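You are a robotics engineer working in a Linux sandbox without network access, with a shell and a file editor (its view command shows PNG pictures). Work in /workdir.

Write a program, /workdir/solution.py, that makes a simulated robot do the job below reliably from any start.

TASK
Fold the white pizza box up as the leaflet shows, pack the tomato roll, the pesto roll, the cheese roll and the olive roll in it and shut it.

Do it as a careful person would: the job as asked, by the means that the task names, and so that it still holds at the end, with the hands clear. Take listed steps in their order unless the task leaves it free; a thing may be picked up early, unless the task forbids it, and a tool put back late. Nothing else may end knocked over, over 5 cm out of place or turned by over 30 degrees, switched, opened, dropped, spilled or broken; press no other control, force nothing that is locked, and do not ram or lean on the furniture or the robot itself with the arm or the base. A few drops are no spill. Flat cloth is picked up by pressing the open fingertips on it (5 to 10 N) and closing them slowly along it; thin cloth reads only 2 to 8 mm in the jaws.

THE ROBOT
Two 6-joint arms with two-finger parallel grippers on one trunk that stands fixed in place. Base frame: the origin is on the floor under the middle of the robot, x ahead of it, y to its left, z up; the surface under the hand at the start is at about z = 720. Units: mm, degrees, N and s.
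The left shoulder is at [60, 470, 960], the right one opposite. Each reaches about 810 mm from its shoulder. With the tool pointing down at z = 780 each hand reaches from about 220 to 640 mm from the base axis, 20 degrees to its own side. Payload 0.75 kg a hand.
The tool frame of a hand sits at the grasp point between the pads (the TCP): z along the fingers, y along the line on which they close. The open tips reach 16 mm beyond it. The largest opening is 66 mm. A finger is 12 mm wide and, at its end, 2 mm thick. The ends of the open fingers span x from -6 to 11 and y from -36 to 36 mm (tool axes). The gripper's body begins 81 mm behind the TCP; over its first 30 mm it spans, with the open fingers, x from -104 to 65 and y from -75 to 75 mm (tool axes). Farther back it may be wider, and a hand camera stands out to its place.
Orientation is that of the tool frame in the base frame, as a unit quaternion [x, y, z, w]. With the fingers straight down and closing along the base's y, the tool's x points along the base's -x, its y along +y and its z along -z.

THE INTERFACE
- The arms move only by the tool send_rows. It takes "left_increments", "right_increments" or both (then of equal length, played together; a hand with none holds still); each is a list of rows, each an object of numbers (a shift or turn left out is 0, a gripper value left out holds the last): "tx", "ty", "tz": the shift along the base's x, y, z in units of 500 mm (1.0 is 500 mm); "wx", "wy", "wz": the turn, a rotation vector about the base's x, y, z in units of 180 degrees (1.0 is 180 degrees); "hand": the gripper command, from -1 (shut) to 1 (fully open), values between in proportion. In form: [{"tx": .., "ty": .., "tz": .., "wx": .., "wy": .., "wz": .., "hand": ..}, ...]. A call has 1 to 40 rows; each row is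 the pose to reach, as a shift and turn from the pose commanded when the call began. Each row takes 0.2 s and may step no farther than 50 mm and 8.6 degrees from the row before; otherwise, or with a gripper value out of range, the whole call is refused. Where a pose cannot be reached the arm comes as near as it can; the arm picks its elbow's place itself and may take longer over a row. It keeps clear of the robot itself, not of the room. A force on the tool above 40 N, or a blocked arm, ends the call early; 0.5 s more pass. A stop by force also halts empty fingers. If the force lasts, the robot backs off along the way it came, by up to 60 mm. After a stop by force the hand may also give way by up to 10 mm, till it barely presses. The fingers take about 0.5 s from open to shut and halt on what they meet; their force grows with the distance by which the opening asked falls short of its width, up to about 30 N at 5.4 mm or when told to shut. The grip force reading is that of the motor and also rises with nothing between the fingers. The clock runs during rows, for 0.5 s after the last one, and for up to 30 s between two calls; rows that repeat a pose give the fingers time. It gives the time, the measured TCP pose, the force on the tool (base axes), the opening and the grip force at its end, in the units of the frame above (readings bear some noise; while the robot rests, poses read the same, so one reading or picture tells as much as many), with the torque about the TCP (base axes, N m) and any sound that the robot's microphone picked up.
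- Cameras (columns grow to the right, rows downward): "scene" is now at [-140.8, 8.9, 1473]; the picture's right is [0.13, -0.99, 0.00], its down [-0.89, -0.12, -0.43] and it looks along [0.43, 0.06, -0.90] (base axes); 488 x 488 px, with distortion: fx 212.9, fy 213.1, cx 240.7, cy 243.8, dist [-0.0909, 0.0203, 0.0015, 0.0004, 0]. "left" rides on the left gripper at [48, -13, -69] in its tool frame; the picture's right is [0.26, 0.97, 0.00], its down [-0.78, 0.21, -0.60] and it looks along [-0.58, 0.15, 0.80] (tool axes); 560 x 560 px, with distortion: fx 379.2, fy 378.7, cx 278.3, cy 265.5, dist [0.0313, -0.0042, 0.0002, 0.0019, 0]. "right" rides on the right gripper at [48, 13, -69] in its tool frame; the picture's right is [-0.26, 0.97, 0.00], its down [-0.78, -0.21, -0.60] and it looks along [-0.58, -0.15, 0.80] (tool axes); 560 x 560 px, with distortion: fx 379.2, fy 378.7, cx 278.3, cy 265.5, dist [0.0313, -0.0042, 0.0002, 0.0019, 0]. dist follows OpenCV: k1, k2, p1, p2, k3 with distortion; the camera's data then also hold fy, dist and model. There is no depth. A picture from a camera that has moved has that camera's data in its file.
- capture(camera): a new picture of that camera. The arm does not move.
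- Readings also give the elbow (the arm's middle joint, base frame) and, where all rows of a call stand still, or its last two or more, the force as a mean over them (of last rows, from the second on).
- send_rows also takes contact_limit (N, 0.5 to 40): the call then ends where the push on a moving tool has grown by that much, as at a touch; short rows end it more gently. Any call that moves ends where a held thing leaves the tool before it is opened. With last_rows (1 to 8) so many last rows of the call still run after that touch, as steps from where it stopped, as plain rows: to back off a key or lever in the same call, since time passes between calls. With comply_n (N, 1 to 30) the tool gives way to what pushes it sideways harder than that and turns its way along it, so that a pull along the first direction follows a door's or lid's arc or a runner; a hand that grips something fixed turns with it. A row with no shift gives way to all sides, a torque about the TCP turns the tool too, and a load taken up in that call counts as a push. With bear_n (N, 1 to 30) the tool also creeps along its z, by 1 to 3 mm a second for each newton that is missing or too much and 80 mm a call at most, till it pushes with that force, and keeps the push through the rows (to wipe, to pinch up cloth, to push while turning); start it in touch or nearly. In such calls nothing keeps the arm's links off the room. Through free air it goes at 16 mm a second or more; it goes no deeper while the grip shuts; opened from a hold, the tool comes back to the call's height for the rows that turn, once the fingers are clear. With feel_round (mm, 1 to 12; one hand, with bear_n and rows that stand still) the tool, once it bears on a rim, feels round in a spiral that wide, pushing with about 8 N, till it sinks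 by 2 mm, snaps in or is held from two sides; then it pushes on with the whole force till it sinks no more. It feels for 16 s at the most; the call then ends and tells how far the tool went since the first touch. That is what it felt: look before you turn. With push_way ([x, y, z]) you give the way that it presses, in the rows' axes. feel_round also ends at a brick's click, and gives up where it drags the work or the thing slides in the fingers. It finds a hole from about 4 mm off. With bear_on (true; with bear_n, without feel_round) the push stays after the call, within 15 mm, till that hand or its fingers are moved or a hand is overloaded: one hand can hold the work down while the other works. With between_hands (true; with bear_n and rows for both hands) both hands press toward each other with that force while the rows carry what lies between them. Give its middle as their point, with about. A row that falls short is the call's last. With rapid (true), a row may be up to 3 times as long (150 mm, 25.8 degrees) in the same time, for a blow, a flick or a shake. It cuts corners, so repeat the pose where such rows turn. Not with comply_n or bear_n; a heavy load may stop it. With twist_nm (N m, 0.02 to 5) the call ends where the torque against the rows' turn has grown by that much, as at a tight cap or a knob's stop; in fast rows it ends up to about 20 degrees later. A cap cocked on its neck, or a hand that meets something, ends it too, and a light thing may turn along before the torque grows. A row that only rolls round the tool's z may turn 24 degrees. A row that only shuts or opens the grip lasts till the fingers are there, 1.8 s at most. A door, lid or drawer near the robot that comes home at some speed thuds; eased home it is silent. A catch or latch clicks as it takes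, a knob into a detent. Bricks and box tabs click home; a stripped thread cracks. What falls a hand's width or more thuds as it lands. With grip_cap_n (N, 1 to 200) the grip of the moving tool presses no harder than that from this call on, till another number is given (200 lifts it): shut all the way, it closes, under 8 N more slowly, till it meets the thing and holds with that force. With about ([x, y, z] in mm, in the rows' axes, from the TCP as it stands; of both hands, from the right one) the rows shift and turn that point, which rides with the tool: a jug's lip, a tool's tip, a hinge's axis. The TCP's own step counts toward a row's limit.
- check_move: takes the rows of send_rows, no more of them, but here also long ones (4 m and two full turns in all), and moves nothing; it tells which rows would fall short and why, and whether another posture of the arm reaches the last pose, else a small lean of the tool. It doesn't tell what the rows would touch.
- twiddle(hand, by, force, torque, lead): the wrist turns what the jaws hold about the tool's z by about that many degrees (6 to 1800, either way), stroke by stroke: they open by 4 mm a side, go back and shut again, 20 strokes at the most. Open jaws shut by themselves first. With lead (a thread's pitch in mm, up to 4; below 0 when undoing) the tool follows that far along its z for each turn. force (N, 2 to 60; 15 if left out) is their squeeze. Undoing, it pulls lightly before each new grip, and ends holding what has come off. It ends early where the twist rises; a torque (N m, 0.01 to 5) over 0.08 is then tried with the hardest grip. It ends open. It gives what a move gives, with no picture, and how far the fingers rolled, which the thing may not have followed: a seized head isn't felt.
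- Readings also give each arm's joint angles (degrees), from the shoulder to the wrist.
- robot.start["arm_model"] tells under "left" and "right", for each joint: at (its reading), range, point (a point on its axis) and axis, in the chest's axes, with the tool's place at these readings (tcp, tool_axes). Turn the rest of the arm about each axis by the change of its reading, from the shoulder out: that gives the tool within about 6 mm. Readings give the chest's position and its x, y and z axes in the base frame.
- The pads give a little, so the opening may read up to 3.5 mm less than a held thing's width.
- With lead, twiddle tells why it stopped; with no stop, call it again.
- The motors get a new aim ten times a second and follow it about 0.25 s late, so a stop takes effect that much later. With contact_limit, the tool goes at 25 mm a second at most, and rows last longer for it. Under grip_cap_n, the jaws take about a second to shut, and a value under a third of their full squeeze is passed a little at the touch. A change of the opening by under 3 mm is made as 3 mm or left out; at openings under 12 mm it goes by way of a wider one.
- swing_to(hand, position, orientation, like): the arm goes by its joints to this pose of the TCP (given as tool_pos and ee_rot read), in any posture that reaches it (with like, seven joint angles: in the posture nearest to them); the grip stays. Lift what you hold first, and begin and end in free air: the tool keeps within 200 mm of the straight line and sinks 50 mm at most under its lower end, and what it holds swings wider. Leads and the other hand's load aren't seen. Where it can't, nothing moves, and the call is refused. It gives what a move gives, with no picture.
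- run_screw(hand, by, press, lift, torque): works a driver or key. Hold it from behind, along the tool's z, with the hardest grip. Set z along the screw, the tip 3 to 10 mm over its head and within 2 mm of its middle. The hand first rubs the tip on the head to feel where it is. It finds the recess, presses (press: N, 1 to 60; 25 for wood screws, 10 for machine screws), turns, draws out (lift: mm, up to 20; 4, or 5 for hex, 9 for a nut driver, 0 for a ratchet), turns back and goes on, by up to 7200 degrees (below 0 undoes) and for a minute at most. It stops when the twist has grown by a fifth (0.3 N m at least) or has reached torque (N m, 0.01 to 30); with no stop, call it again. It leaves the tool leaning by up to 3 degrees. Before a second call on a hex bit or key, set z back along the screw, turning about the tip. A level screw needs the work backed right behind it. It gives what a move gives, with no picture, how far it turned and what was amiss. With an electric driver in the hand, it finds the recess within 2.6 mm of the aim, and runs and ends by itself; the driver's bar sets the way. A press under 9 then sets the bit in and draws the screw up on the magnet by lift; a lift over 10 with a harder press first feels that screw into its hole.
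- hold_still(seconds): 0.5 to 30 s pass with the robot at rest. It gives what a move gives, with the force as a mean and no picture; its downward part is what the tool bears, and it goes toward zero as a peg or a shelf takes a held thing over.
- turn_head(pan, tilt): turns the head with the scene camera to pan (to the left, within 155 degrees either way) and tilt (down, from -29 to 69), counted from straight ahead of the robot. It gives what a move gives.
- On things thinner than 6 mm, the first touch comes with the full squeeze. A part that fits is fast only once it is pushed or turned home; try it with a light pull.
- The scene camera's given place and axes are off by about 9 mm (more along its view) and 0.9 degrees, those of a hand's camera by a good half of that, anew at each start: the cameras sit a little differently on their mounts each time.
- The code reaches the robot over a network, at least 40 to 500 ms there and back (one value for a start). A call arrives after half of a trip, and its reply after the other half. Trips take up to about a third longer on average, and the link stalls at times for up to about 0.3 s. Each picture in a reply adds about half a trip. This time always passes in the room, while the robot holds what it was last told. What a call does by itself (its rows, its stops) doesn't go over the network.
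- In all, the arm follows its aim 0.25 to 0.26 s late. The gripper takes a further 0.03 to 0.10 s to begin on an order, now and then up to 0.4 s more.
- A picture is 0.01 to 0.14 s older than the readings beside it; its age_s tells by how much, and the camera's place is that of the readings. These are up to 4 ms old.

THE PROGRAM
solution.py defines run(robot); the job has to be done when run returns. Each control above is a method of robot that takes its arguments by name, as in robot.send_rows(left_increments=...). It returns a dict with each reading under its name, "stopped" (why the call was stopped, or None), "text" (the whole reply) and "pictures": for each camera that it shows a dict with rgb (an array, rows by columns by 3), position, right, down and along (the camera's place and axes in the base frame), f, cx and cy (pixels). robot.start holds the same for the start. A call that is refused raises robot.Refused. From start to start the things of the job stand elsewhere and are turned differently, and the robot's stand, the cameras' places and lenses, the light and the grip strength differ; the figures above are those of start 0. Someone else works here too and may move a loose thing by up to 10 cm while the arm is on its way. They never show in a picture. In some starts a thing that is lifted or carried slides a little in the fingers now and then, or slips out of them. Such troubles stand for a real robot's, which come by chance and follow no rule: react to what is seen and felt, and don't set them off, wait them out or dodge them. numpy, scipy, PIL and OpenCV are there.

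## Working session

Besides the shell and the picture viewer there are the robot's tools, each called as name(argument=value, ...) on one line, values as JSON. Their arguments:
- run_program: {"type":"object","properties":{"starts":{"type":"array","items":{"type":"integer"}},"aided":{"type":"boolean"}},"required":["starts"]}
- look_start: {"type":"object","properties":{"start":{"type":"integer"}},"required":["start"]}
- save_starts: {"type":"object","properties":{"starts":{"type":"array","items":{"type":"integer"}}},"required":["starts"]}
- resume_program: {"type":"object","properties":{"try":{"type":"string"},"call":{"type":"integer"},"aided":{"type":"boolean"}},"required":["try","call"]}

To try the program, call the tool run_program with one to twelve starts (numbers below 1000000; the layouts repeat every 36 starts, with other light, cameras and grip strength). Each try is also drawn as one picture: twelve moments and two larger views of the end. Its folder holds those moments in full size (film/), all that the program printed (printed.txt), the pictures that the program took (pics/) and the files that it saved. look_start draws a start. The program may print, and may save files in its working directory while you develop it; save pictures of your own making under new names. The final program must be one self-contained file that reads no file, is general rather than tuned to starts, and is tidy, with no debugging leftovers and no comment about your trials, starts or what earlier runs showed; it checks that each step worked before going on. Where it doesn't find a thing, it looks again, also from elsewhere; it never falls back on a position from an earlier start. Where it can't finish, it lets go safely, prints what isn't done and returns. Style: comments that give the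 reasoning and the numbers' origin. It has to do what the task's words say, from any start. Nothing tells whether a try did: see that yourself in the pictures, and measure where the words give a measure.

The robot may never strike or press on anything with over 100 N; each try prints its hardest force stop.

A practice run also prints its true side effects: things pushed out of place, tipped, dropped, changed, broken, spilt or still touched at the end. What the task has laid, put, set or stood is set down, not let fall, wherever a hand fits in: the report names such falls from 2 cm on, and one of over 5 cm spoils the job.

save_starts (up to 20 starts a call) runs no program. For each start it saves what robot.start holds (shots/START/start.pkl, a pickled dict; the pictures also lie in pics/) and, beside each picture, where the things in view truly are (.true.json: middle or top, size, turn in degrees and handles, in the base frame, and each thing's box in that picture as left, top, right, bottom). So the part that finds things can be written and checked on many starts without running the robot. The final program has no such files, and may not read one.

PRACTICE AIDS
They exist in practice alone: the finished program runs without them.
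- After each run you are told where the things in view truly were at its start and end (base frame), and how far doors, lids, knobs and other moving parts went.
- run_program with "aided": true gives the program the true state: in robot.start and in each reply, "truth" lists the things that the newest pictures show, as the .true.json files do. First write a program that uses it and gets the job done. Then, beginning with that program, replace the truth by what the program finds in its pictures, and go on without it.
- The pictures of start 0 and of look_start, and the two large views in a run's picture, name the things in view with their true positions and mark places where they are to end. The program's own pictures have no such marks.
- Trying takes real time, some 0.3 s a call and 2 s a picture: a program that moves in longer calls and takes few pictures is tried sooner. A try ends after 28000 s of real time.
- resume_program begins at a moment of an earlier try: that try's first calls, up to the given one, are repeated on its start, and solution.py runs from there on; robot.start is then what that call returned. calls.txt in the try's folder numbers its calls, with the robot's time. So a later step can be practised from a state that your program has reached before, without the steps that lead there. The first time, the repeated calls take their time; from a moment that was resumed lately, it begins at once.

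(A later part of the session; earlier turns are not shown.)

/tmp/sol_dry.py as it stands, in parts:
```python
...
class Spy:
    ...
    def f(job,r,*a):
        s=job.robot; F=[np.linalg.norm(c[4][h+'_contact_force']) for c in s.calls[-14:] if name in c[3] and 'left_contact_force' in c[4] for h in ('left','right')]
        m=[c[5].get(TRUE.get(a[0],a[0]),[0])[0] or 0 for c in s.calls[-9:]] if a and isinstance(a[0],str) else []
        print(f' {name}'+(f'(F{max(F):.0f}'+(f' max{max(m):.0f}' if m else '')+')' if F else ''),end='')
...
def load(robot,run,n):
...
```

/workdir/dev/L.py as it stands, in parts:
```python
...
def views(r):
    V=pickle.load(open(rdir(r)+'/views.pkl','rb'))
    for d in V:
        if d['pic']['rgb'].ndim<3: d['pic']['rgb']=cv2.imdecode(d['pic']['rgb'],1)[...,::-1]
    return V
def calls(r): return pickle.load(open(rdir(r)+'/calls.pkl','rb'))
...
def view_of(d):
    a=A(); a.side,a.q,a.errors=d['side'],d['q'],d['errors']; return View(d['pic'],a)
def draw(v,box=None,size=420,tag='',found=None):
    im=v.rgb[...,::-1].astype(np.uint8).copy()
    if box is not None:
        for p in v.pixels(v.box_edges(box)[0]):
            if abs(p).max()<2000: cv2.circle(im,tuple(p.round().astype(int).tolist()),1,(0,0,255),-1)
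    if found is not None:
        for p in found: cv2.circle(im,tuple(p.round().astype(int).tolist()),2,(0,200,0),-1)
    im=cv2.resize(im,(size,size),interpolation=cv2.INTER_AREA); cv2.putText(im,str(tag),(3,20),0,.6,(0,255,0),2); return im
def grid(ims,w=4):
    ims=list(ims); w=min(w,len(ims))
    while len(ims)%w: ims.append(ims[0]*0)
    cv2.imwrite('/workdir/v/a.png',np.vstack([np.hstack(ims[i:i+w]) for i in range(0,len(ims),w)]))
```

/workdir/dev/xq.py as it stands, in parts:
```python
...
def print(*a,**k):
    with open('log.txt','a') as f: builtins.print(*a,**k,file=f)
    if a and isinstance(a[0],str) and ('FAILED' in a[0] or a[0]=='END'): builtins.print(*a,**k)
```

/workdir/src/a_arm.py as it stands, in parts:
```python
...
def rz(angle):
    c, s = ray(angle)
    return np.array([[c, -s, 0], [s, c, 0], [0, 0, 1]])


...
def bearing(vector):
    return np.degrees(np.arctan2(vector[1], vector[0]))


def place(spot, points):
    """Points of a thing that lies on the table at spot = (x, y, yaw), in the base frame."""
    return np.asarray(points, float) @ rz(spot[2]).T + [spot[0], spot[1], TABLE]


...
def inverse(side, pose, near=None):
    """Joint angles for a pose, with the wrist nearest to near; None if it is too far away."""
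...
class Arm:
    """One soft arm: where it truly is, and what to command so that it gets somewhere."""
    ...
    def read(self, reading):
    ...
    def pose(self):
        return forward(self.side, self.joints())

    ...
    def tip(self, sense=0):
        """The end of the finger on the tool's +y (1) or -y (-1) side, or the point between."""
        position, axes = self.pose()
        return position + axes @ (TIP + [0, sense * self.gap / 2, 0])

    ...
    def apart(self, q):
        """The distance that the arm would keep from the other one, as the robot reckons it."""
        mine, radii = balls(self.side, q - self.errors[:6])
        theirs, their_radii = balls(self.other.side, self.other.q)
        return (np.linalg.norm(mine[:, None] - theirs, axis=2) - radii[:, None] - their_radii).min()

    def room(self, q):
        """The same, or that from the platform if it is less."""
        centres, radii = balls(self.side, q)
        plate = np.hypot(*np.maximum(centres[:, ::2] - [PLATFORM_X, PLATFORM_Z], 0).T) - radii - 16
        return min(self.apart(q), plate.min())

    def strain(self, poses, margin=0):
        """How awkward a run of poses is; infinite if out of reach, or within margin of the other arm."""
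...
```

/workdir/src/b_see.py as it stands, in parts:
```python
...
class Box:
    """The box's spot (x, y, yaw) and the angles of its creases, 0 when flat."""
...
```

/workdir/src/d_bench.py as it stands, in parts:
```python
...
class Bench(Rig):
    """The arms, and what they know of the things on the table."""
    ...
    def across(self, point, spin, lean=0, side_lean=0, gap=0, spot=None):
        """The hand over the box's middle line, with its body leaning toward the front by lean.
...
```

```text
truly, at the end (base frame, mm): white pizza box middle [419.0, 221.0, 721.0], turned -1.0 degrees; white pizza box back wall middle [420.0, 316.0, 747.0], turned to 87.6 degrees (shut 90.0, open 0.0); white pizza box lid middle [419.0, 228.0, 769.0], turned to 94.5 degrees (shut 90.0, open 0.0); white pizza box left lid wing middle [324.0, 227.0, 749.0], turned to 88.0 degrees (shut 90.0, open 0.0); white pizza box left side middle [320.0, 222.0, 747.0], turned to 89.7 degrees (shut 90.0, open 0.0); white pizza box right lid wing middle [514.0, 225.0, 749.0], turned to 88.3 degrees (shut 90.0, open 0.0); white pizza box right side middle [518.0, 220.0, 747.0], turned to 90.0 degrees (shut 90.0, open 0.0); white pizza box wall top middle [418.0, 130.0, 773.0], turned to 89.9 degrees (shut 90.0, open 0.0); white pizza box left front ear middle [348.0, 131.0, 747.0], turned to 89.6 degrees (shut 90.0, open 0.0); white pizza box lid flap middle [418.0, 139.0, 745.0], turned to 85.3 degrees (shut 90.0, open 0.0)
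truly, parts that move: white pizza box left back ear turns from 90 (shut) to 0 (open) degrees: 0 at the start, -27.8 to 155 on the way, 89.5 at the end; white pizza box left side turns from 90 (shut) to 0 (open) degrees: 0 at the start, 0 to 147.9 on the way, 89.7 at the end; white pizza box back wall turns from 90 (shut) to 0 (open) degrees: -0 at the start, -0.9 to 90.5 on the way, 87.6 at the end; white pizza box left lid wing turns from 90 (shut) to 0 (open) degrees: 0 at the start, -0.7 to 152 on the way, 88 at the end; white pizza box lid turns from 90 (shut) to 0 (open) degrees: 0 at the start, -5 to 94.6 on the way, 94.5 at the end; white pizza box left front ear turns from 90 (shut) to 0 (open) degrees: -0 at the start, -27.8 to 149.5 on the way, 89.6 at the end; white pizza box right back ear turns from 90 (shut) to 0 (open) degrees: 0 at the start, -29.4 to 152.4 on the way, 89.5 at the end; white pizza box front wall turns from 90 (shut) to 0 (open) degrees: -0 at the start, -1.5 to 90.5 on the way, 89.4 at the end
END

start 2037: the program ran to its end; ended at 1387 s after 625 calls; force stops 2, the hardest at 45 N; side effects: none; picture: runs/119_start2037/film.png
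truly, at the start (base frame, mm): white pizza box middle [533.0, 305.0, 721.0], turned -2.0 degrees; tomato roll middle [514.0, 36.0, 742.0], turned 7.0 degrees; white pizza box inside top [533.0, 307.0, 723.0], turned -2.0 degrees; pesto roll middle [425.0, 25.0, 742.0], turned 87.0 degrees; cheese roll middle [525.0, -59.0, 742.0], turned 167.0 degrees; olive roll middle [436.0, -70.0, 742.0], turned -113.0 degrees; white pizza box left side middle [409.0, 309.0, 721.0], turned to 0.0 degrees (shut 90.0, open 0.0); serving board middle [475.0, -17.0, 726.0], turned 7.0 degrees; white pizza box left front ear middle [405.0, 189.0, 721.0], turned to -0.0 degrees (shut 90.0, open 0.0); white pizza box left back ear middle [412.0, 428.0, 721.0], turned to 0.0 degrees (shut 90.0, open 0.0); white pizza box front wall middle [530.0, 185.0, 721.0], turned to -0.0 degrees (shut 90.0, open 0.0); white pizza box wall top middle [529.0, 156.0, 721.0], turned to -0.0 degrees (shut 90.0, open 0.0); white pizza box back wall middle [537.0, 425.0, 721.0], turned to -0.0 degrees (shut 90.0, open 0.0); white pizza box inner wall middle [528.0, 128.0, 721.0], turned to -0.0 degrees (shut 90.0, open 0.0); white pizza box right side middle [658.0, 301.0, 721.0], turned to 0.0 degrees (shut 90.0, open 0.0); white pizza box left lid wing middle [426.0, 546.0, 721.0], turned to 0.0 degrees (shut 90.0, open 0.0)
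truly, at the end (base frame, mm): white pizza box middle [440.0, 224.0, 721.0], turned -1.0 degrees; white pizza box back wall middle [441.0, 319.0, 747.0], turned to 87.6 degrees (shut 90.0, open 0.0); white pizza box lid middle [440.0, 231.0, 769.0], turned to 94.5 degrees (shut 90.0, open 0.0); white pizza box left lid wing middle [345.0, 229.0, 749.0], turned to 88.0 degrees (shut 90.0, open 0.0); white pizza box left side middle [341.0, 225.0, 747.0], turned to 89.6 degrees (shut 90.0, open 0.0); white pizza box right lid wing middle [535.0, 227.0, 749.0], turned to 88.0 degrees (shut 90.0, open 0.0); white pizza box right side middle [539.0, 223.0, 747.0], turned to 89.6 degrees (shut 90.0, open 0.0); white pizza box wall top middle [439.0, 133.0, 773.0], turned to 88.9 degrees (shut 90.0, open 0.0); white pizza box left front ear middle [369.0, 134.0, 747.0], turned to 89.6 degrees (shut 90.0, open 0.0); white pizza box lid flap middle [439.0, 141.0, 745.0], turned to 85.3 degrees (shut 90.0, open 0.0); white pizza box front wall middle [439.0, 130.0, 747.0], turned to 89.4 degrees (shut 90.0, open 0.0)
truly, parts that move: white pizza box left side turns from 90 (shut) to 0 (open) degrees: 0 at the start, 0 to 145.7 on the way, 89.6 at the end; white pizza box left front ear turns from 90 (shut) to 0 (open) degrees: -0 at the start, -22.6 to 154.5 on the way, 89.6 at the end; white pizza box left back ear turns from 90 (shut) to 0 (open) degrees: 0 at the start, -23 to 155 on the way, 89.5 at the end; white pizza box front wall turns from 90 (shut) to 0 (open) degrees: -0 at the start, -1 to 90.8 on the way, 89.4 at the end; white pizza box wall top turns from 90 (shut) to 0 (open) degrees: -0 at the start, -0.2 to 97.4 on the way, 88.9 at the end; white pizza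 box back wall turns from 90 (shut) to 0 (open) degrees: -0 at the start, -0.8 to 90.5 on the way, 87.6 at the end; white pizza box inner wall turns from 90 (shut) to 0 (open) degrees: -0 at the start, -0 to 109 on the way, 90.3 at the end; white pizza box right side turns from 90 (shut) to 0 (open) degrees: 0 at the start, 0 to 148 on the way, 89.6 at the end
END

start 2040: the program ran to its end; ended at 1347 s after 595 calls; force stops 2, the hardest at 43 N; side effects: none; picture: runs/119_start2040/film.png
truly, at the start (base frame, mm): white pizza box middle [424.0, 176.0, 721.0], turned 15.0 degrees; tomato roll middle [410.0, -226.0, 742.0], turned -172.0 degrees; white pizza box inside top [424.0, 178.0, 723.0], turned 15.0 degrees; pesto roll middle [499.0, -214.0, 742.0], turned -92.0 degrees; cheese roll middle [397.0, -131.0, 742.0], turned -12.0 degrees; olive roll middle [486.0, -119.0, 742.0], turned 68.0 degrees; serving board middle [448.0, -173.0, 726.0], turned -172.0 degrees; white pizza box left side middle [304.0, 143.0, 721.0], turned to 0.0 degrees (shut 90.0, open 0.0); white pizza box left front ear middle [336.0, 27.0, 721.0], turned to -0.0 degrees (shut 90.0, open 0.0); white pizza box left back ear middle [273.0, 258.0, 721.0], turned to 0.0 degrees (shut 90.0, open 0.0); white pizza box front wall middle [456.0, 60.0, 721.0], turned to -0.0 degrees (shut 90.0, open 0.0); white pizza box wall top middle [463.0, 33.0, 721.0], turned to -0.0 degrees (shut 90.0, open 0.0); white pizza box back wall middle [393.0, 292.0, 721.0], turned to -0.0 degrees (shut 90.0, open 0.0); white pizza box inner wall middle [471.0, 5.0, 721.0], turned to -0.0 degrees (shut 90.0, open 0.0); white pizza box right side middle [544.0, 209.0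, 721.0], turned to 0.0 degrees (shut 90.0, open 0.0); white pizza box right front ear middle [576.0, 93.0, 721.0], turned to -0.0 degrees (shut 90.0, open 0.0)
truly, at the end (base frame, mm): white pizza box middle [420.0, 75.0, 721.0], turned 0.0 degrees; white pizza box back wall middle [420.0, 171.0, 747.0], turned to 87.6 degrees (shut 90.0, open 0.0); serving board middle [452.0, -173.0, 726.0], turned -171.0 degrees
truly, parts that move: white pizza box left side turns from 90 (shut) to 0 (open) degrees: 0 at the start, 0 to 144.2 on the way, 89.6 at the end; white pizza box left front ear turns from 90 (shut) to 0 (open) degrees: -0 at the start, -18.4 to 153.4 on the way, 89.6 at the end; white pizza box left back ear turns from 90 (shut) to 0 (open) degrees: 0 at the start, -18.7 to 155.2 on the way, 89.5 at the end; white pizza box front wall turns from 90 (shut) to 0 (open) degrees: -0 at the start, -0.9 to 90.5 on the way, 89.4 at the end; white pizza box wall top turns from 90 (shut) to 0 (open) degrees: -0 at the start, -0.2 to 96.8 on the way, 87.6 at the end; white pizza box back wall turns from 90 (shut) to 0 (open) degrees: -0 at the start, -0.8 to 90.5 on the way, 87.6 at the end; white pizza box inner wall turns from 90 (shut) to 0 (open) degrees: -0 at the start, -0 to 109.2 on the way, 91.6 at the end; white pizza box right side turns from 90 (shut) to 0 (open) degrees: 0 at the start, 0 to 148.7 on the way, 89.7 at the end
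END

start 2042: the program ran to its end; ended at 1161 s after 598 calls; force stops 1, the hardest at 40 N; side effects: none; picture: runs/119_start2042/film.png
truly, at the start (base frame, mm): white pizza box middle [510.0, 374.0, 721.0], turned 34.0 degrees; tomato roll middle [505.0, -56.0, 742.0], turned -108.0 degrees; white pizza box inside top [509.0, 375.0, 723.0], turned 34.0 degrees; pesto roll middle [532.0, 29.0, 742.0], turned -28.0 degrees; cheese roll middle [413.0, -27.0, 742.0], turned 52.0 degrees; olive roll middle [441.0, 59.0, 742.0], turned 132.0 degrees; serving board middle [473.0, 1.0, 726.0], turned -108.0 degrees; white pizza box left back ear middle [340.0, 404.0, 721.0], turned to 0.0 degrees (shut 90.0, open 0.0); white pizza box left side middle [406.0, 305.0, 721.0], turned to 0.0 degrees (shut 90.0, open 0.0); white pizza box back wall middle [444.0, 474.0, 721.0], turned to -0.0 degrees (shut 90.0, open 0.0); white pizza box left front ear middle [472.0, 205.0, 721.0], turned to -0.0 degrees (shut 90.0, open 0.0); white pizza box left lid wing middle [283.0, 509.0, 721.0], turned to 0.0 degrees (shut 90.0, open 0.0); white pizza box lid middle [380.0, 569.0, 721.0], turned to 0.0 degrees (shut 90.0, open 0.0); white pizza box front wall middle [576.0, 274.0, 721.0], turned to -0.0 degrees (shut 90.0, open 0.0); white pizza box right back ear middle [548.0, 542.0, 721.0], turned to 0.0 degrees (shut 90.0, open 0.0); white pizza box right side middle [614.0, 443.0, 721.0], turned to 0.0 degrees (shut 90.0, open 0.0)
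truly, at the end (base frame, mm): white pizza box middle [426.0, 259.0, 721.0], turned -1.0 degrees; white pizza box back wall middle [427.0, 354.0, 747.0], turned to 87.6 degrees (shut 90.0, open 0.0); white pizza box lid middle [426.0, 266.0, 769.0], turned to 94.5 degrees (shut 90.0, open 0.0); white pizza box left lid wing middle [331.0, 265.0, 749.0], turned to 88.0 degrees (shut 90.0, open 0.0); white pizza box left side middle [327.0, 261.0, 747.0], turned to 89.6 degrees (shut 90.0, open 0.0); white pizza box right lid wing middle [521.0, 262.0, 749.0], turned to 88.0 degrees (shut 90.0, open 0.0); white pizza box right side middle [525.0, 257.0, 747.0], turned to 89.6 degrees (shut 90.0, open 0.0); white pizza box wall top middle [424.0, 168.0, 773.0], turned to 87.6 degrees (shut 90.0, open 0.0); white pizza box left front ear middle [354.0, 169.0, 747.0], turned to 89.6 degrees (shut 90.0, open 0.0); white pizza box lid flap middle [424.0, 176.0, 745.0], turned to 85.3 degrees (shut 90.0, open 0.0); white pizza box inner wall middle [424.0, 172.0, 748.0], turned to 91.6 degrees (shut 90.0, open 0.0); white pizza box front wall middle [424.0, 164.0, 747.0], turned to 89.4 degrees (shut 90.0, open 0.0)
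truly, parts that move: white pizza box left back ear turns from 90 (shut) to 0 (open) degrees: 0 at the start, -17.1 to 154.8 on the way, 89.5 at the end; white pizza box left side turns from 90 (shut) to 0 (open) degrees: 0 at the start, 0 to 143.5 on the way, 89.6 at the end; white pizza box back wall turns from 90 (shut) to 0 (open) degrees: -0 at the start, -0.6 to 90.5 on the way, 87.6 at the end; white pizza box left front ear turns from 90 (shut) to 0 (open) degrees: -0 at the start, -16.8 to 155 on the way, 89.6 at the end; white pizza box left lid wing turns from 90 (shut) to 0 (open) degrees: 0 at the start, -0.1 to 149.6 on the way, 88 at the end; white pizza box lid turns from 90 (shut) to 0 (open) degrees: 0 at the start, -8.6 to 94.6 on the way, 94.5 at the end; white pizza box front wall turns from 90 (shut) to 0 (open) degrees: -0 at the start, -0.1 to 90.5 on the way, 89.4 at the end; white pizza box right back ear turns from 90 (shut) to 0 (open) degrees: 0 at the start, -19 to 155.8 on the way, 89.5 at the end
END

start 2046: the program ran to its end; ended at 1260 s after 626 calls; force stops 4, the hardest at 45 N; side effects: none; picture: runs/119_start2046/film.png
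truly, at the start (base frame, mm): white pizza box middle [443.0, 258.0, 721.0], turned -17.0 degrees; tomato roll middle [399.0, -131.0, 742.0], turned 144.0 degrees; white pizza box inside top [444.0, 260.0, 723.0], turned -17.0 degrees; pesto roll middle [472.0, -184.0, 742.0], turned -136.0 degrees; cheese roll middle [456.0, -54.0, 742.0], turned -56.0 degrees; olive roll middle [529.0, -107.0, 742.0], turned 24.0 degrees; serving board middle [464.0, -119.0, 726.0], turned 144.0 degrees; white pizza box front wall middle [409.0, 144.0, 721.0], turned to -0.0 degrees (shut 90.0, open 0.0); white pizza box left side middle [324.0, 294.0, 721.0], turned to 0.0 degrees (shut 90.0, open 0.0); white pizza box wall top middle [401.0, 116.0, 721.0], turned to -0.0 degrees (shut 90.0, open 0.0); white pizza box right side middle [563.0, 223.0, 721.0], turned to 0.0 degrees (shut 90.0, open 0.0); white pizza box back wall middle [478.0, 373.0, 721.0], turned to -0.0 degrees (shut 90.0, open 0.0); white pizza box left front ear middle [290.0, 179.0, 721.0], turned to -0.0 degrees (shut 90.0, open 0.0); white pizza box inner wall middle [392.0, 89.0, 721.0], turned to -0.0 degrees (shut 90.0, open 0.0); white pizza box right front ear middle [528.0, 108.0, 721.0], turned to -0.0 degrees (shut 90.0, open 0.0); white pizza box left back ear middle [358.0, 408.0, 721.0], turned to 0.0 degrees (shut 90.0, open 0.0)
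truly, at the end (base frame, mm): white pizza box middle [423.0, 158.0, 721.0], turned -1.0 degrees; white pizza box back wall middle [426.0, 253.0, 747.0], turned to 87.6 degrees (shut 90.0, open 0.0); white pizza box lid middle [423.0, 165.0, 769.0], turned to 94.5 degrees (shut 90.0, open 0.0); white pizza box left lid wing middle [328.0, 165.0, 749.0], turned to 88.0 degrees (shut 90.0, open 0.0); white pizza box left side middle [324.0, 161.0, 747.0], turned to 89.6 degrees (shut 90.0, open 0.0); white pizza box right lid wing middle [518.0, 160.0, 749.0], turned to 88.2 degrees (shut 90.0, open 0.0)
truly, parts that move: white pizza box front wall turns from 90 (shut) to 0 (open) degrees: -0 at the start, -2.6 to 90.5 on the way, 89.4 at the end; white pizza box left side turns from 90 (shut) to 0 (open) degrees: 0 at the start, 0 to 146.5 on the way, 89.6 at the end; white pizza box wall top turns from 90 (shut) to 0 (open) degrees: -0 at the start, -0.1 to 97.8 on the way, 87.1 at the end; white pizza box right side turns from 90 (shut) to 0 (open) degrees: 0 at the start, 0 to 151.8 on the way, 90.3 at the end; white pizza box back wall turns from 90 (shut) to 0 (open) degrees: -0 at the start, -0.8 to 90.6 on the way, 87.6 at the end; white pizza box left front ear turns from 90 (shut) to 0 (open) degrees: -0 at the start, -24.8 to 154 on the way, 89.6 at the end; white pizza box inner wall turns from 90 (shut) to 0 (open) degrees: -0 at the start, -0 to 109.8 on the way, 92.1 at the end; white pizza box right front ear turns from 90 (shut) to 0 (open) degrees: -0 at the start, -41.8 to 154.3 on the way, 89.6 at the end
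END

start 2049: the program ran to its end; ended at 1420 s after 664 calls; force stops 0; side effects: none; picture: runs/119_start2049/film.png
truly, at the start (base frame, mm): white pizza box middle [450.0, 226.0, 721.0], turned -24.0 degrees; tomato roll middle [502.0, -227.0, 742.0], turned -124.0 degrees; white pizza box inside top [451.0, 227.0, 723.0], turned -24.0 degrees; pesto roll middle [552.0, -152.0, 742.0], turned -44.0 degrees; cheese roll middle [422.0, -174.0, 742.0], turned 36.0 degrees; olive roll middle [472.0, -99.0, 742.0], turned 116.0 degrees; serving board middle [487.0, -163.0, 726.0], turned -124.0 degrees; white pizza box left front ear middle [288.0, 166.0, 721.0], turned to -0.0 degrees (shut 90.0, open 0.0); white pizza box front wall middle [402.0, 116.0, 721.0], turned to -0.0 degrees (shut 90.0, open 0.0); white pizza box wall top middle [390.0, 90.0, 721.0], turned to -0.0 degrees (shut 90.0, open 0.0); white pizza box inner wall middle [379.0, 64.0, 721.0], turned to -0.0 degrees (shut 90.0, open 0.0); white pizza box left side middle [336.0, 276.0, 721.0], turned to 0.0 degrees (shut 90.0, open 0.0); white pizza box right front ear middle [516.0, 66.0, 721.0], turned to -0.0 degrees (shut 90.0, open 0.0); white pizza box right side middle [564.0, 176.0, 721.0], turned to 0.0 degrees (shut 90.0, open 0.0); white pizza box left back ear middle [384.0, 385.0, 721.0], turned to 0.0 degrees (shut 90.0, open 0.0); white pizza box back wall middle [499.0, 335.0, 721.0], turned to -0.0 degrees (shut 90.0, open 0.0)
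truly, at the end (base frame, mm): white pizza box left back ear middle [349.0, 208.0, 747.0], turned to 89.5 degrees (shut 90.0, open 0.0); white pizza box back wall middle [420.0, 211.0, 747.0], turned to 87.6 degrees (shut 90.0, open 0.0); white pizza box lid middle [418.0, 123.0, 769.0], turned to 94.5 degrees (shut 90.0, open 0.0); white pizza box left lid wing middle [322.0, 122.0, 749.0], turned to 88.0 degrees (shut 90.0, open 0.0); white pizza box left side middle [318.0, 118.0, 747.0], turned to 89.6 degrees (shut 90.0, open 0.0)
truly, parts that move: white pizza box left front ear turns from 90 (shut) to 0 (open) degrees: -0 at the start, -14.7 to 156.8 on the way, 89.6 at the end; white pizza box front wall turns from 90 (shut) to 0 (open) degrees: -0 at the start, -2.2 to 90.7 on the way, 89.4 at the end; white pizza box wall top turns from 90 (shut) to 0 (open) degrees: -0 at the start, -0.1 to 97.5 on the way, 86.7 at the end; white pizza box inner wall turns from 90 (shut) to 0 (open) degrees: -0 at the start, -0 to 109.1 on the way, 92.5 at the end; white pizza box left side turns from 90 (shut) to 0 (open) degrees: 0 at the start, 0 to 143 on the way, 89.6 at the end; white pizza box right front ear turns from 90 (shut) to 0 (open) degrees: -0 at the start, -27.8 to 155.6 on the way, 89.6 at the end; white pizza box right side turns from 90 (shut) to 0 (open) degrees: 0 at the start, 0 to 148 on the way, 89.6 at the end; white pizza box left back ear turns from 90 (shut) to 0 (open) degrees: 0 at the start, -14.9 to 157.7 on the way, 89.5 at the end
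END
```

```bash
cd /workdir; cut -c1-900 runs/119_start2024/log.txt | tail -8; echo; cut -c1-900 runs/119_start2019/log.txt | tail -14
```

```text
 carry_by_side(F26) 232lookl [411 257   0]; bend(F24 max0) 249lookl [410 256   1] NFE88/nan NS87/nan; bend(F23 max0) 260lookl [410 257   1] NBE88/nan NS86/nan; bend(F25 max0) 280lookl [408 253   0] FFE88/nan FS93/nan; bend(F23 max0) 292lookl [410 254   0] FBE89/nan FS92/nan;
== turn_in_ears ck294 t677 
 nip(F36 max0) 310lookl [407 258   0] IW4/nan; nip(F36 max0) 326lookl [406 267   0] IW12/nan;
== start_inner_wall ck326 t740 
 carry_by_side(F30) 336lookl [390  78   0]; 344lookr [390  81  -1];  ! 359 ['roll_front', 'trace'] stopped in row 10 (right hand): the held thing left the tool []
 roll_front(F28)  ! 372 ['seat_front', 'rock']  ['heard: click, click']
 seat_front(F35)
FAILED 376 GiveUp('the right hand cannot reach [393.   1. 791.]') ['lock_front:1623', 'press_front:1594', 'choose:333'] 

 seat_front(F29) 465lookl [387  76  -2];
== lock_front ck465 t835 
 nip(F29 max0) 481lookl [388  69  -2] LF4/nan;  ! 494 ['fold', 'nip'] stopped in row 2 (left hand): the force on the tool passed i []
 nip(F32 max0) 497lookl [388  66  -2] LF15/nan; 504lookl [419  40   0]; lift_lid(F26 max0) 514lookl [423  39   0] BW34/nan L-1/nan LF16/nan;
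== raise_back ck514 t933 
 517lookl [384  19   0]; bend(F22 max0) 530lookl [385  20   0] FWG87/nan BW35/nan; 533lookl [457  17   0]; bend(F28 max0) 544lookl [459  19   0] NWG89/nan BW34/nan; 547lookl [420  10   0]; 549lookl [423  13   0] LF0/nan BW33/nan; bend(F26 max0) 560lookl [418  16  -1] LF78/nan;
== fold_lid_flaps ck564 t1062 
 566lookr [420  12  -1]; 569board [ 323. -278.  -78.] ; move_roll(F28) 585lookr [420  12  -1]; 588board [ 321. -278.  -78.] ; move_roll(F26) 604lookr [420  13  -1]; 607board [ 322. -278.  -78.] ; move_roll(F27) 623lookr [420  12  -1]; 626board [ 322. -277.  -78.] ; 631lookr [420  13  -1]; 634board [ 322. -279.  -78.] ; move_roll(F26) 650lookr [420  12  -1];
== pack ck651 t1195 
 653lookl [418  13   0] BW32/nan L-1/nan LF78/nan; close_lid(F19) 696lookl [421   9  -1] L94/nan BW88/nan LF90/nan;
== shut ck696 t1288 

== put_board_back ck696 t1288 
END 
```

View /workdir/runs/119_start2019/film.png

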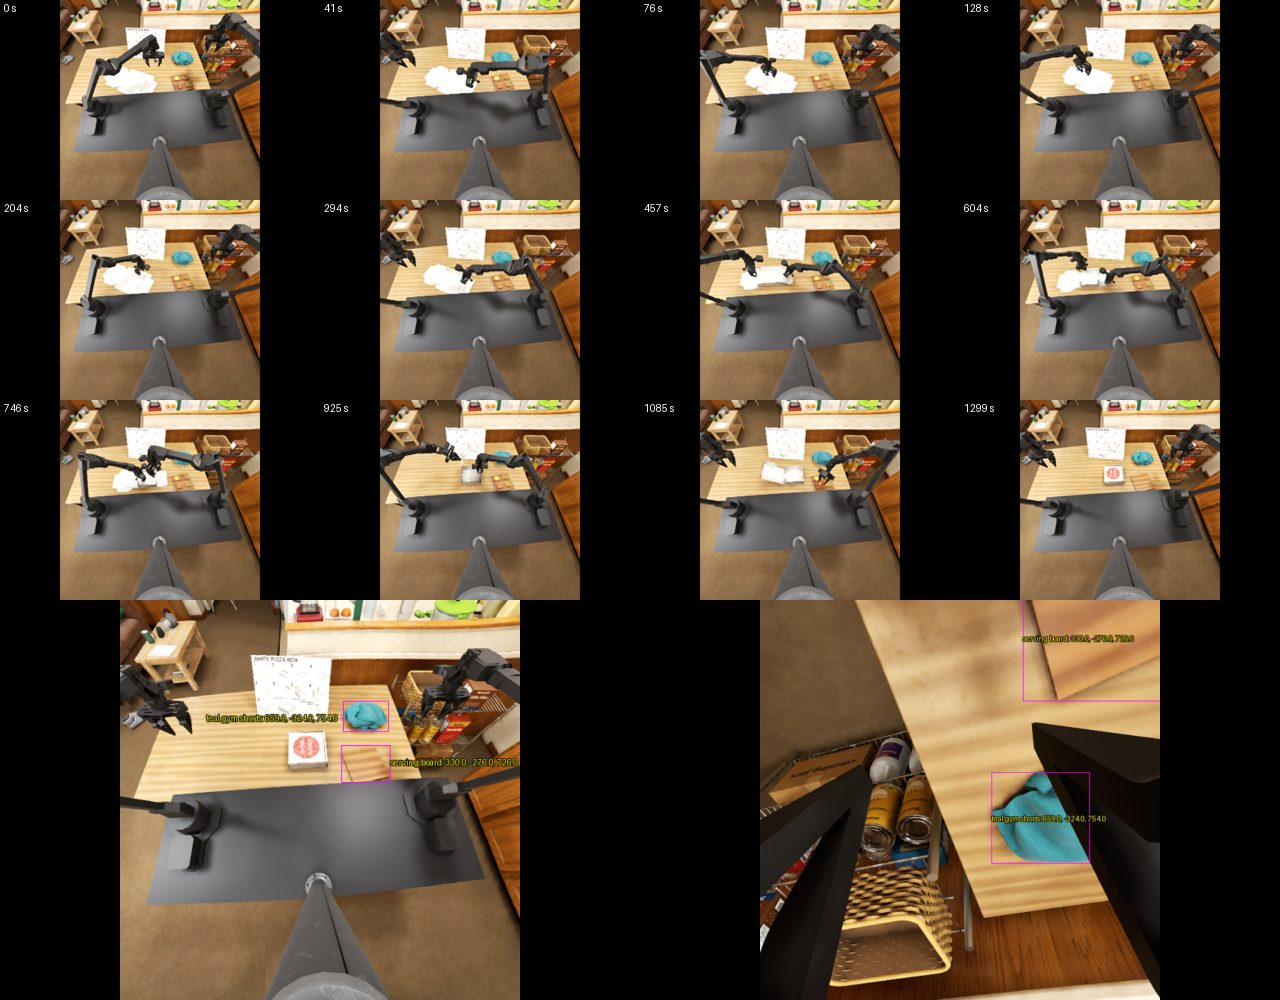

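```bash
cd /workdir; cat > /tmp/a.py <<'E'
exec(open('/workdir/dev/L.py').read())
ims=[]
for r in ['119:2019','119:2022']:
  V=views(r)
  L=[d for d in V if d['angles']['lid']>45][:4]
  for d in L: ims.append(draw(view_of(d),None,400,r+' '+str(d['n'])))
  while len(ims)%4: ims.append(ims[0]*0)
grid(ims,4)
E
python3 /tmp/a.py; ls runs/119_start2019/ runs/119_start2019/film | tail -30; tail -5 runs/119_start2024/calls.txt | cut -c1-300
```

```text
ck_623.pkl
ck_631.pkl
ck_64.pkl
ck_650.pkl
ck_651.pkl
ck_653.pkl
ck_696.pkl
ck_80.pkl
ck_96.pkl
film
film.png
log.txt
pics
printed.txt
solution.py
views.pkl

runs/119_start2019/film:
00_0s.png
01_41s.png
02_76s.png
03_128s.png
04_204s.png
05_294s.png
06_457s.png
07_604s.png
08_746s.png
09_925s.png
10_1085s.png
11_1299s.png
372 845.0 s send_rows
373 846.5 s send_rows
374 848.1 s send_rows
375 849.8 s send_rows
376 851.8 s send_rows
```

View /workdir/v/a.png

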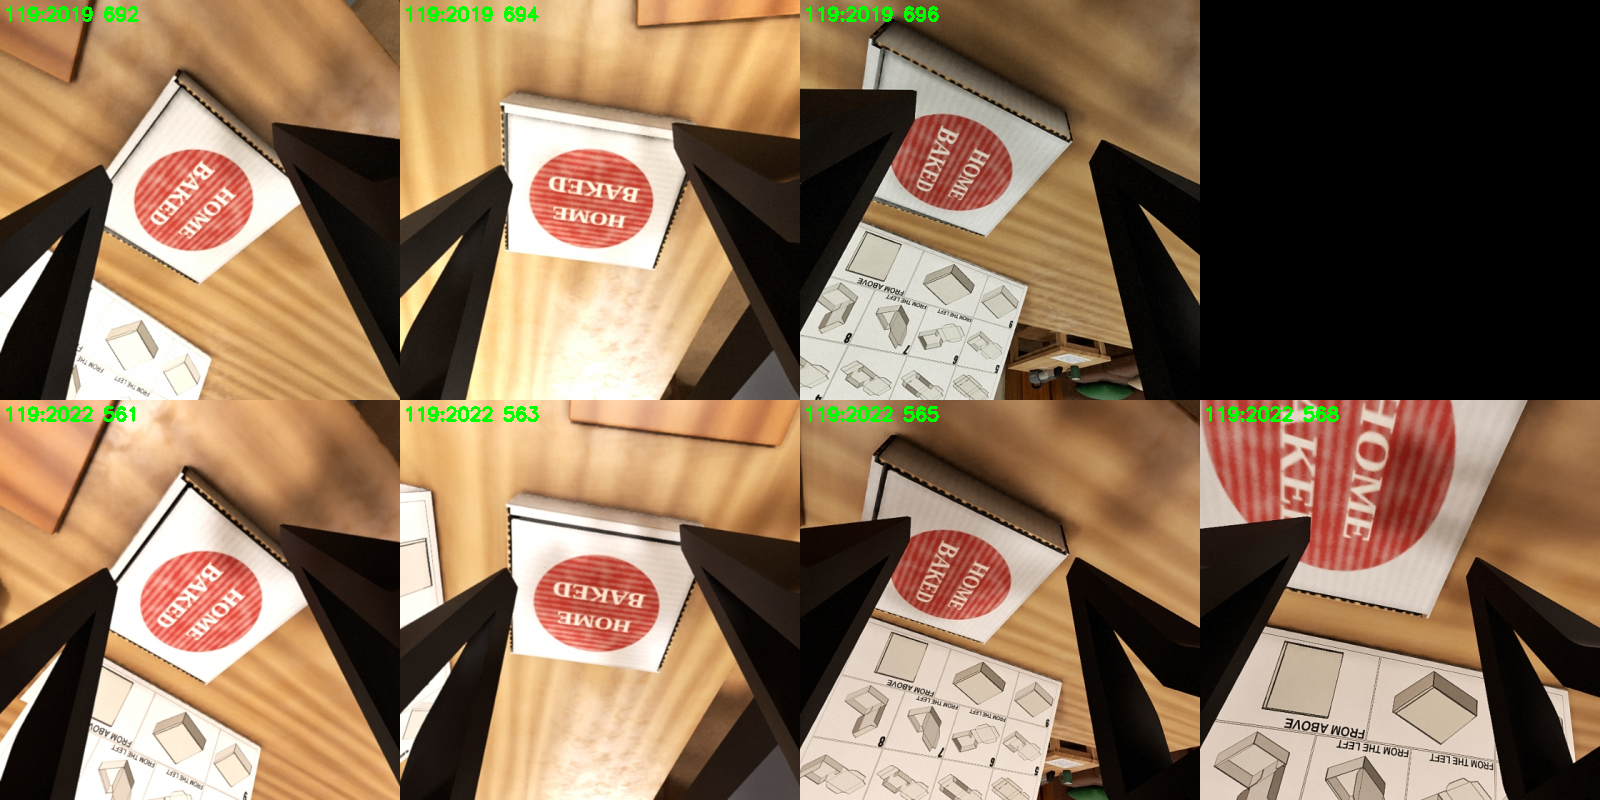

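```bash
cd /workdir; cat > /tmp/a.py <<'E'
exec(open('/workdir/dev/L.py').read())
for d in sorted(glob.glob('/workdir/runs/11[79]_*')):
    C=pickle.load(open(d+'/calls.pkl','rb')); CK={int(f.split('_')[-1][:-4]):f for f in glob.glob(d+'/ck_*.pkl')}
    I=[c for c in C if 'seat_front' in c[3]]
    if not I: continue
    c=I[-1]; ck=pickle.load(open(CK[max(n for n in CK if n<=c[0])],'rb'))
    arms={}
    for side in ('left','right'):
        arm=Arm.__new__(Arm); arm.side=side; arm.errors=ck[side]['errors']; arm.read(c[4]); arms[side]=arm
    L,R=arms['left'],arms['right']; L.other,R.other=R,L
    b=Bench.__new__(Bench); b.box=Box(*ck['box'])
    o=[]
    for k in (90,-90):
        p=b.across((-87,55),k); q=inverse('right',p)
        o.append((round(R.apart(q)),round(R.room(q)),q[3:].round(),round(R.strain([p]),0)))
    ax=L.pose()[1]
    print(d[-9:],((L.tip()-place(b.box.spot,[0,0,0]))@rz(b.box.spot[2])).round(),'lean',np.degrees(np.arccos(-ax[2,2])).round(),'head',bearing(ax[:,2]).round(),*o, L.errors[:6].round(),R.errors[:6].round())
E
python3 /tmp/a.py
```

```text
_start146 [-8. 56.  2.] lean 12.0 head -45.0 (-11, -11, array([  0.,  74., -36.]), inf) (15, 15, array([  0.,  72., 144.]), np.float64(32.0)) [-1.  0.  0. -0.  2. -2.] [-0.  0. -0.  3. -2.  1.]
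_start150 [-4. 55.  4.] lean 12.0 head -46.0 (14, 14, array([  0.,  73., -35.]), np.float64(22.0)) (39, 39, array([  0.,  71., 144.]), np.float64(11.0)) [ 3.  0. -0. -6. -2. -1.] [-2. -0. -0.  2.  2.  4.]
_start157 [-6. 59.  4.] lean 12.0 head -45.0 (-6, -6, array([  0.,  73., -36.]), inf) (23, 23, array([  0.,  71., 144.]), np.float64(15.0)) [-0.  0. -0. -1.  2. -3.] [ 0.  0. -1.  1. -0. -4.]
_start160 [-5. 62.  2.] lean 11.0 head -44.0 (8, 8, array([  0.,  73., -36.]), np.float64(34.0)) (36, 36, array([  0.,  72., 143.]), np.float64(11.0)) [ 1.  0.  0. -5.  0.  1.] [ 0.  0. -0. -0. -2.  2.]
_start162 [-6. 57.  5.] lean 12.0 head -47.0 (0, 0, array([  0.,  74., -36.]), np.float64(50.0)) (18, 18, array([  0.,  72., 143.]), np.float64(24.0)) [-0.  0. -0.  1. -2.  2.] [ 1.  0.  0. -4. -1. -2.]
_start163 [-8. 59.  4.] lean 12.0 head -45.0 (-2, -2, array([  0.,  76., -37.]), inf) (23, 23, array([  0.,  74., 142.]), np.float64(15.0)) [-0. -0. -0. -1.  2. -3.] [ 1.  1. -0. -2.  0. -2.]
_start165 [-6. 58.  4.] lean 12.0 head -45.0 (-1, -1, array([  0.,  75., -37.]), inf) (23, 23, array([  0.,  73., 143.]), np.float64(15.0)) [ 0. -0.  0. -1.  2. -2.] [ 0.  0. -0. -0.  1. -0.]
_start166 [-9. 61.  4.] lean 11.0 head -47.0 (4, 4, array([  0.,  73., -36.]), np.float64(42.0)) (35, 35, array([  0.,  71., 144.]), np.float64(11.0)) [ 1.  0. -0. -4.  2. -2.] [ 1.  0. -0. -2. -1.  1.]
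start2016 [-7. 57.  4.] lean 12.0 head -46.0 (5, 5, array([  0.,  73., -35.]), np.float64(41.0)) (31, 31, array([  0.,  71., 144.]), np.float64(11.0)) [ 1.  0. -0. -3. -1. -2.] [-0. -0.  0.  0. -0.  1.]
start2019 [-8. 54.  2.] lean 12.0 head -46.0 (-8, -8, array([  0.,  74., -35.]), inf) (6, 6, array([  0.,  72., 145.]), np.float64(49.0)) [-1. -0.  0.  2.  2. -0.] [ 1.  0.  0. -2.  1. -0.]
start2022 [-6. 57.  5.] lean 12.0 head -46.0 (16, 16, array([  0.,  72., -37.]), np.float64(19.0)) (41, 41, array([  0.,  71., 143.]), np.float64(11.0)) [ 3.  0. -0. -6. -2. -1.] [-2. -0. -0.  2.  2.  4.]
start2024 [-5. 53.  3.] lean 12.0 head -45.0 (-13, -13, array([  0.,  74., -34.]), inf) (4, 4, array([  0.,  72., 146.]), np.float64(54.0)) [-2. -0. -0.  4.  2. -3.] [ 0.  0. -0. -1.  0.  0.]
start2028 [-9. 60.  4.] lean 11.0 head -46.0 (4, 4, array([  0.,  73., -36.]), np.float64(42.0)) (28, 28, array([  0.,  71., 144.]), np.float64(11.0)) [ 1.  0.  0. -1. -0. -2.] [-0.  0. -0. -0.  1.  2.]
start2031 [-6. 54.  3.] lean 11.0 head -45.0 (-7, -7, array([  0.,  74., -35.]), inf) (15, 15, array([  0.,  72., 144.]), np.float64(31.0)) [-1. -0.  0.  1.  0.  1.] [ 0. -0.  0.  1. -2.  5.]
start2034 [-7. 58.  5.] lean 12.0 head -46.0 (0, 0, array([  0.,  73., -35.]), np.float64(49.0)) (20, 20, array([  0.,  71., 144.]), np.float64(21.0)) [ 0. -0. -0.  1. -2.  3.] [ 1.  0.  0. -4. -1. -1.]
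start2037 [-3. 57.  5.] lean 12.0 head -45.0 (-1, -1, array([  0.,  76., -37.]), inf) (24, 24, array([  0.,  73., 143.]), np.float64(13.0)) [ 0. -0.  0. -1.  2. -2.] [ 0.  0. -0. -0.  1. -0.]
start2040 [-7. 56.  5.] lean 12.0 head -47.0 (-11, -11, array([  0.,  74., -34.]), inf) (10, 10, array([  0.,  72., 145.]), np.float64(42.0)) [-1. -0.  0.  3. -0. -1.] [-1.  0. -0.  1.  1. -1.]
start2042 [-4. 59.  4.] lean 12.0 head -45.0 (-1, -1, array([  0.,  73., -36.]), inf) (26, 26, array([  0.,  71., 144.]), np.float64(11.0)) [ 0.  1. -1. -2.  2. -0.] [ 0.  0. -1. -0. -0.  2.]
start2046 [-6. 52.  4.] lean 12.0 head -47.0 (-12, -12, array([  0.,  74., -34.]), inf) (11, 11, array([  0.,  72., 146.]), np.float64(40.0)) [-1. -0.  0.  2.  0. -1.] [-1. -0. -0.  4.  1.  4.]
start2049 [-11.  51.   2.] lean 11.0 head -46.0 (-14, -14, array([  0.,  75., -34.]), inf) (7, 7, array([  0.,  73., 145.]), np.float64(48.0)) [-1.  0. -1.  2.  2. -0.] [-0.  0. -0.  2. -2.  0.]
```

```bash
cd /workdir; grep -h "approached" runs/119_*/log.txt | cut -c1-250 | head; grep -h -o "! [0-9]* \[[^]]*\] [^[]*\[[^]]*\]" runs/119_*/log.txt | sed 's/! [0-9]* //; s/row [0-9]*/row/' | sort | uniq -c | sort -rn; cat dev/dryall; cat dev/dry.py
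```

```text
     17 ['fold', 'nip'] stopped in row (left hand): the force on the tool passed  []
     12 ['seat_front', 'rock']  ['heard: click, click']
     11 ['lock_front', 'roll_front'] stopped in row (right hand): the held thing left the tool; []
      7 ['fold', 'nip'] stopped in row (left hand): the force on the tool passed i []
      6 ['roll_front', 'trace'] stopped in row (right hand): the held thing left the tool; []
      5 ['roll_front', 'trace'] stopped in row (right hand): the held thing left the tool []
      2 ['pack', 'move_roll'] stopped in row (right hand): the held thing left the tool; []
      1 ['pack', 'move_roll'] stopped in row (right hand): the held thing left the tool []
#!/bin/bash
cd /workdir; cat src/*.py dev/rig.py > /tmp/sol_dry.py
seq 0 35 | SOL=/tmp/sol_dry.py xargs -P${P:-1} -I{} sh -c 'python3 dev/dry2.py {} 2>&1 | grep -E "FAILED|WARN|Error" | sed "s/^/{}: /"' > /tmp/dry.out 2>&1; echo done >> /tmp/dry.out
import sys,pickle,os,runpy,json,glob
sys.path.insert(0,'/workdir/dev')
from kin import *
LO=np.array([-175,-104,2,-175,-105,-175]);HI=np.array([175,70,178,175,126,175])
SAG=np.array([0,.187,.131,.93,.69,0])
class Mock:
    class Refused(Exception): pass
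    def __init__(s,start):
        s.start=start; s.r=dict(start); s.q={h:q6(start,h) for h in SH}; s.cmd={h:fk(h,s.q[h]-SAG*grav(h,s.q[h])) for h in SH}; s.t=0; s.n=0
    def reply(s):
        s.n+=1; return dict(s.r,pictures={},stopped=None,text='',clock=s.t)
    def send_rows(s,**kw):
        for h in SH:
            rows=kw.get(h+'_increments')
            if not rows: continue
            assert len(rows)<=40; p0,R0=s.cmd[h]; warn=set()
            for r in rows:
                p=p0+500*np.array([r['tx'],r['ty'],r['tz']]); R=Rot.from_rotvec(180*np.array([r['wx'],r['wy'],r['wz']]),degrees=True).as_matrix()@R0
                assert np.linalg.norm(p-s.cmd[h][0])<=50 and Rot.from_matrix(R@s.cmd[h][1].T).magnitude()<np.radians(8.6)
                q=ik(h,p,R,s.q[h]); s.cmd[h]=(p,R)
                if q is None: warn.add('reach'); continue
                for j in np.where((q<LO+2)|(q>HI-2))[0]: warn.add(f'limit{j}')
                if abs(q-s.q[h]).max()>25: warn.add('jump')
                if q[2]<25: warn.add('straight')
                s.q[h]=q
            if warn: print('   DRY WARN call',s.n+1,h,warn,s.q[h].round())
            q=s.q[h]+SAG*grav(h,s.q[h]); p,R=fk(h,q); n=len(rows)
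            s.r.update({h+'_tool_pos':list(p),h+'_ee_rot':list(Rot.from_matrix(R).as_quat()),h+'_joint angles':list(np.insert(q,2,0)),h+'_opening':33*(rows[-1]['hand']+1)})
        s.t+=.2*n+.7; return s.reply()
    def capture(s,camera): return dict(s.reply(),pictures={camera:s.start['pictures'].get(camera) or next(iter(s.start['pictures'].values()))})
    def __getattr__(s,k): return lambda **kw:s.reply()
if __name__=='__main__':
    if len(sys.argv)>2:
        L=pickle.load(open(glob.glob(f'/workdir/runs/{sys.argv[1]}*')[0]+'/log.pkl','rb')); st={}
        for n,k,kw,r in L:
            if n<=int(sys.argv[2]): st.update(r)
        st['pictures']=pickle.load(open('/workdir/shots/0/start.pkl','rb'))['pictures']
    else:
        st=pickle.load(open(f'/workdir/shots/{sys.argv[1]}/start.pkl','rb'))
        st['truth']=[t for f in glob.glob(f'/workdir/shots/{sys.argv[1]}/pics/*.true.json') for t in json.load(open(f))['things']]
    os.makedirs('/tmp/dry',exist_ok=True); os.chdir('/tmp/dry'); m=Mock(st)
    runpy.run_path('/workdir/solution.py')['run'](m); print('DRY OK',m.n,'calls',round(m.t),'s')
```

```bash
cd /workdir; cat dev/dry2.py; grep -l "pack', 'move_roll" runs/119_*/log.txt; for f in $(grep -l "pack', 'move_roll" runs/119_*/log.txt); do sed -n '/== fold_lid_flaps/,/== pack/p' $f | cut -c1-900; done
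```

```text
"""Kinematic dry run of the new program: vision is replaced by the expected outcome."""
import sys,pickle,os,json,glob
sys.path.insert(0,'/workdir/dev')
from dry import Mock
s=sys.argv[1]; st=pickle.load(open(f'/workdir/shots/{s}/start.pkl','rb'))
T={t['name']:t for f in glob.glob(f'/workdir/shots/{s}/pics/*.true.json') for t in json.load(open(f))['things']}
os.makedirs('/tmp/dry',exist_ok=True); os.chdir('/tmp/dry')
exec(compile(open(os.environ.get('SOL','/workdir/solution.py')).read(),'solution','exec'))
RESUME=LAST=None; VERBOSE=False
ROLLPOS=[np.array(T[k+' roll']['centre'],float) for k in ROLLS]; PACKED=[]
def cal(self,arm):
    if arm is self.left: b=T['white pizza box']; self.box=Box(np.add([*b['centre'][:2],b['yaw']],eval(os.environ.get('OFF','0'))))
    n=0
    for p in islice(self.viewpoints(arm,place(self.box.spot,[0,-20,0])),7): self.move_to(arm,p); n+=1
    if n<7: print('DRY WARN few views',arm.side,n)
Bench.calibrate=cal
Bench.find_table_edge=lambda self:setattr(self,'edge',int(os.environ.get('EDGE') or {0:290,5:298,14:298,20:298,26:302,29:286,33:286,19:342,21:338,34:342}.get(int(s),242)))
def look(self,arm,*creases,or_else=None):
    if or_else is SHUT: self.box=self.box.but(angles=or_else)
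    self.move_to(arm,next(self.viewpoints(arm,self.box.crease(creases[0] if creases else 'floor')[0])))
    if creases and self.box.angles[creases[0]]<1: self.expect(creases[0],15)
Bench.look=look
Bench.shoot=lambda self,arm:None
Bench.hover=lambda self,arm,pose_of,opening:self.move_to(arm,pose_of(),opening)
def lab(self): self.move_to(self.right,next(self.viewpoints(self.right,place(self.board,[0,0,12]))))
Bench.look_at_board=lab
def find_rolls(view,middle,reach): return [('tomato',middle)] if reach==60 else []
Job.packed_rolls=lambda self:(self.look(self.right),list(PACKED))[1]
def nxt(self): self.look_at_board(); return [place(self.board,[45*(-1)**k,45*(-1)**(k//2),12]) for k in range(len(PACKED),4)]
Job.loose_rolls=nxt
_mr=Job.move_roll
def mr(self,source,slot,others): Arm.gap=property(lambda a:47,lambda a,v:0); _mr(self,source,slot,others); del Arm.gap; PACKED.append(place(self.box.spot,[*slot,3])); return True
Job.move_roll=mr
_sf=Job.seat_front
def sf(self,*a): _sf(self,*a); self.clicks=2
Job.seat_front=sf
m=Mock(st); run(m); print('DRY OK',m.n,'calls',round(m.t),'s')
runs/119_start2016/log.txt
runs/119_start2028/log.txt
runs/119_start2031/log.txt
== fold_lid_flaps ck482 t1044 
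 484lookr [417  14  -1]; 487board [ 401. -299.  -37.] ;  ! 497 ['pack', 'move_roll'] stopped in row 11 (right hand): the held thing left the tool []
 move_roll(F15) 501lookr [417  15  -1]; 504board [ 401. -298.  -36.] ; move_roll(F29) 520lookr [417  14  -1]; 523board [ 399. -298.  -38.] ; move_roll(F27) 539lookr [417  15  -1]; 542board [ 402. -299.  144.] ; move_roll(F30) 558lookr [417  15  -1]; 561board [ 400. -298.  -38.] ; move_roll(F27) 577lookr [417  14  -1];
== pack ck578 t1209 
== fold_lid_flaps ck494 t1062 
 496lookr [419  15   0]; 499board [ 403. -268.    8.] ;  ! 509 ['pack', 'move_roll'] stopped in row 7 (right hand): the held thing left the tool; []
 move_roll(F15) 513lookr [419  14   0]; 516board [ 401. -267.    8.] ; move_roll(F30) 532lookr [419  13   0]; 535board [ 402. -267.    8.] ; move_roll(F33) 551lookr [419  13   0]; 554board [ 403. -269.    8.] ; move_roll(F29) 570lookr [419  13   0]; 573board [ 401. -269.    8.] ; move_roll(F27) 589lookr [418  13   0];
== pack ck590 t1225 
== fold_lid_flaps ck464 t948 
 466lookr [418  17  -1]; 469board [ 406. -263.  -86.] ;  ! 478 ['pack', 'move_roll'] stopped in row 4 (right hand): the held thing left the tool; []
 move_roll(F15) 482lookr [418  17  -1]; 485board [ 407. -262.  -86.] ; move_roll(F32) 501lookr [418  16  -1]; 504board [ 402. -256.    4.] ; move_roll(F31) 520lookr [418  17  -1]; 523board [ 406. -264.  -87.] ; move_roll(F32) 539lookr [418  16   0]; 542board [ 407. -263.  -86.] ; move_roll(F28) 558lookr [417  16   0];
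== pack ck559 t1096 
```

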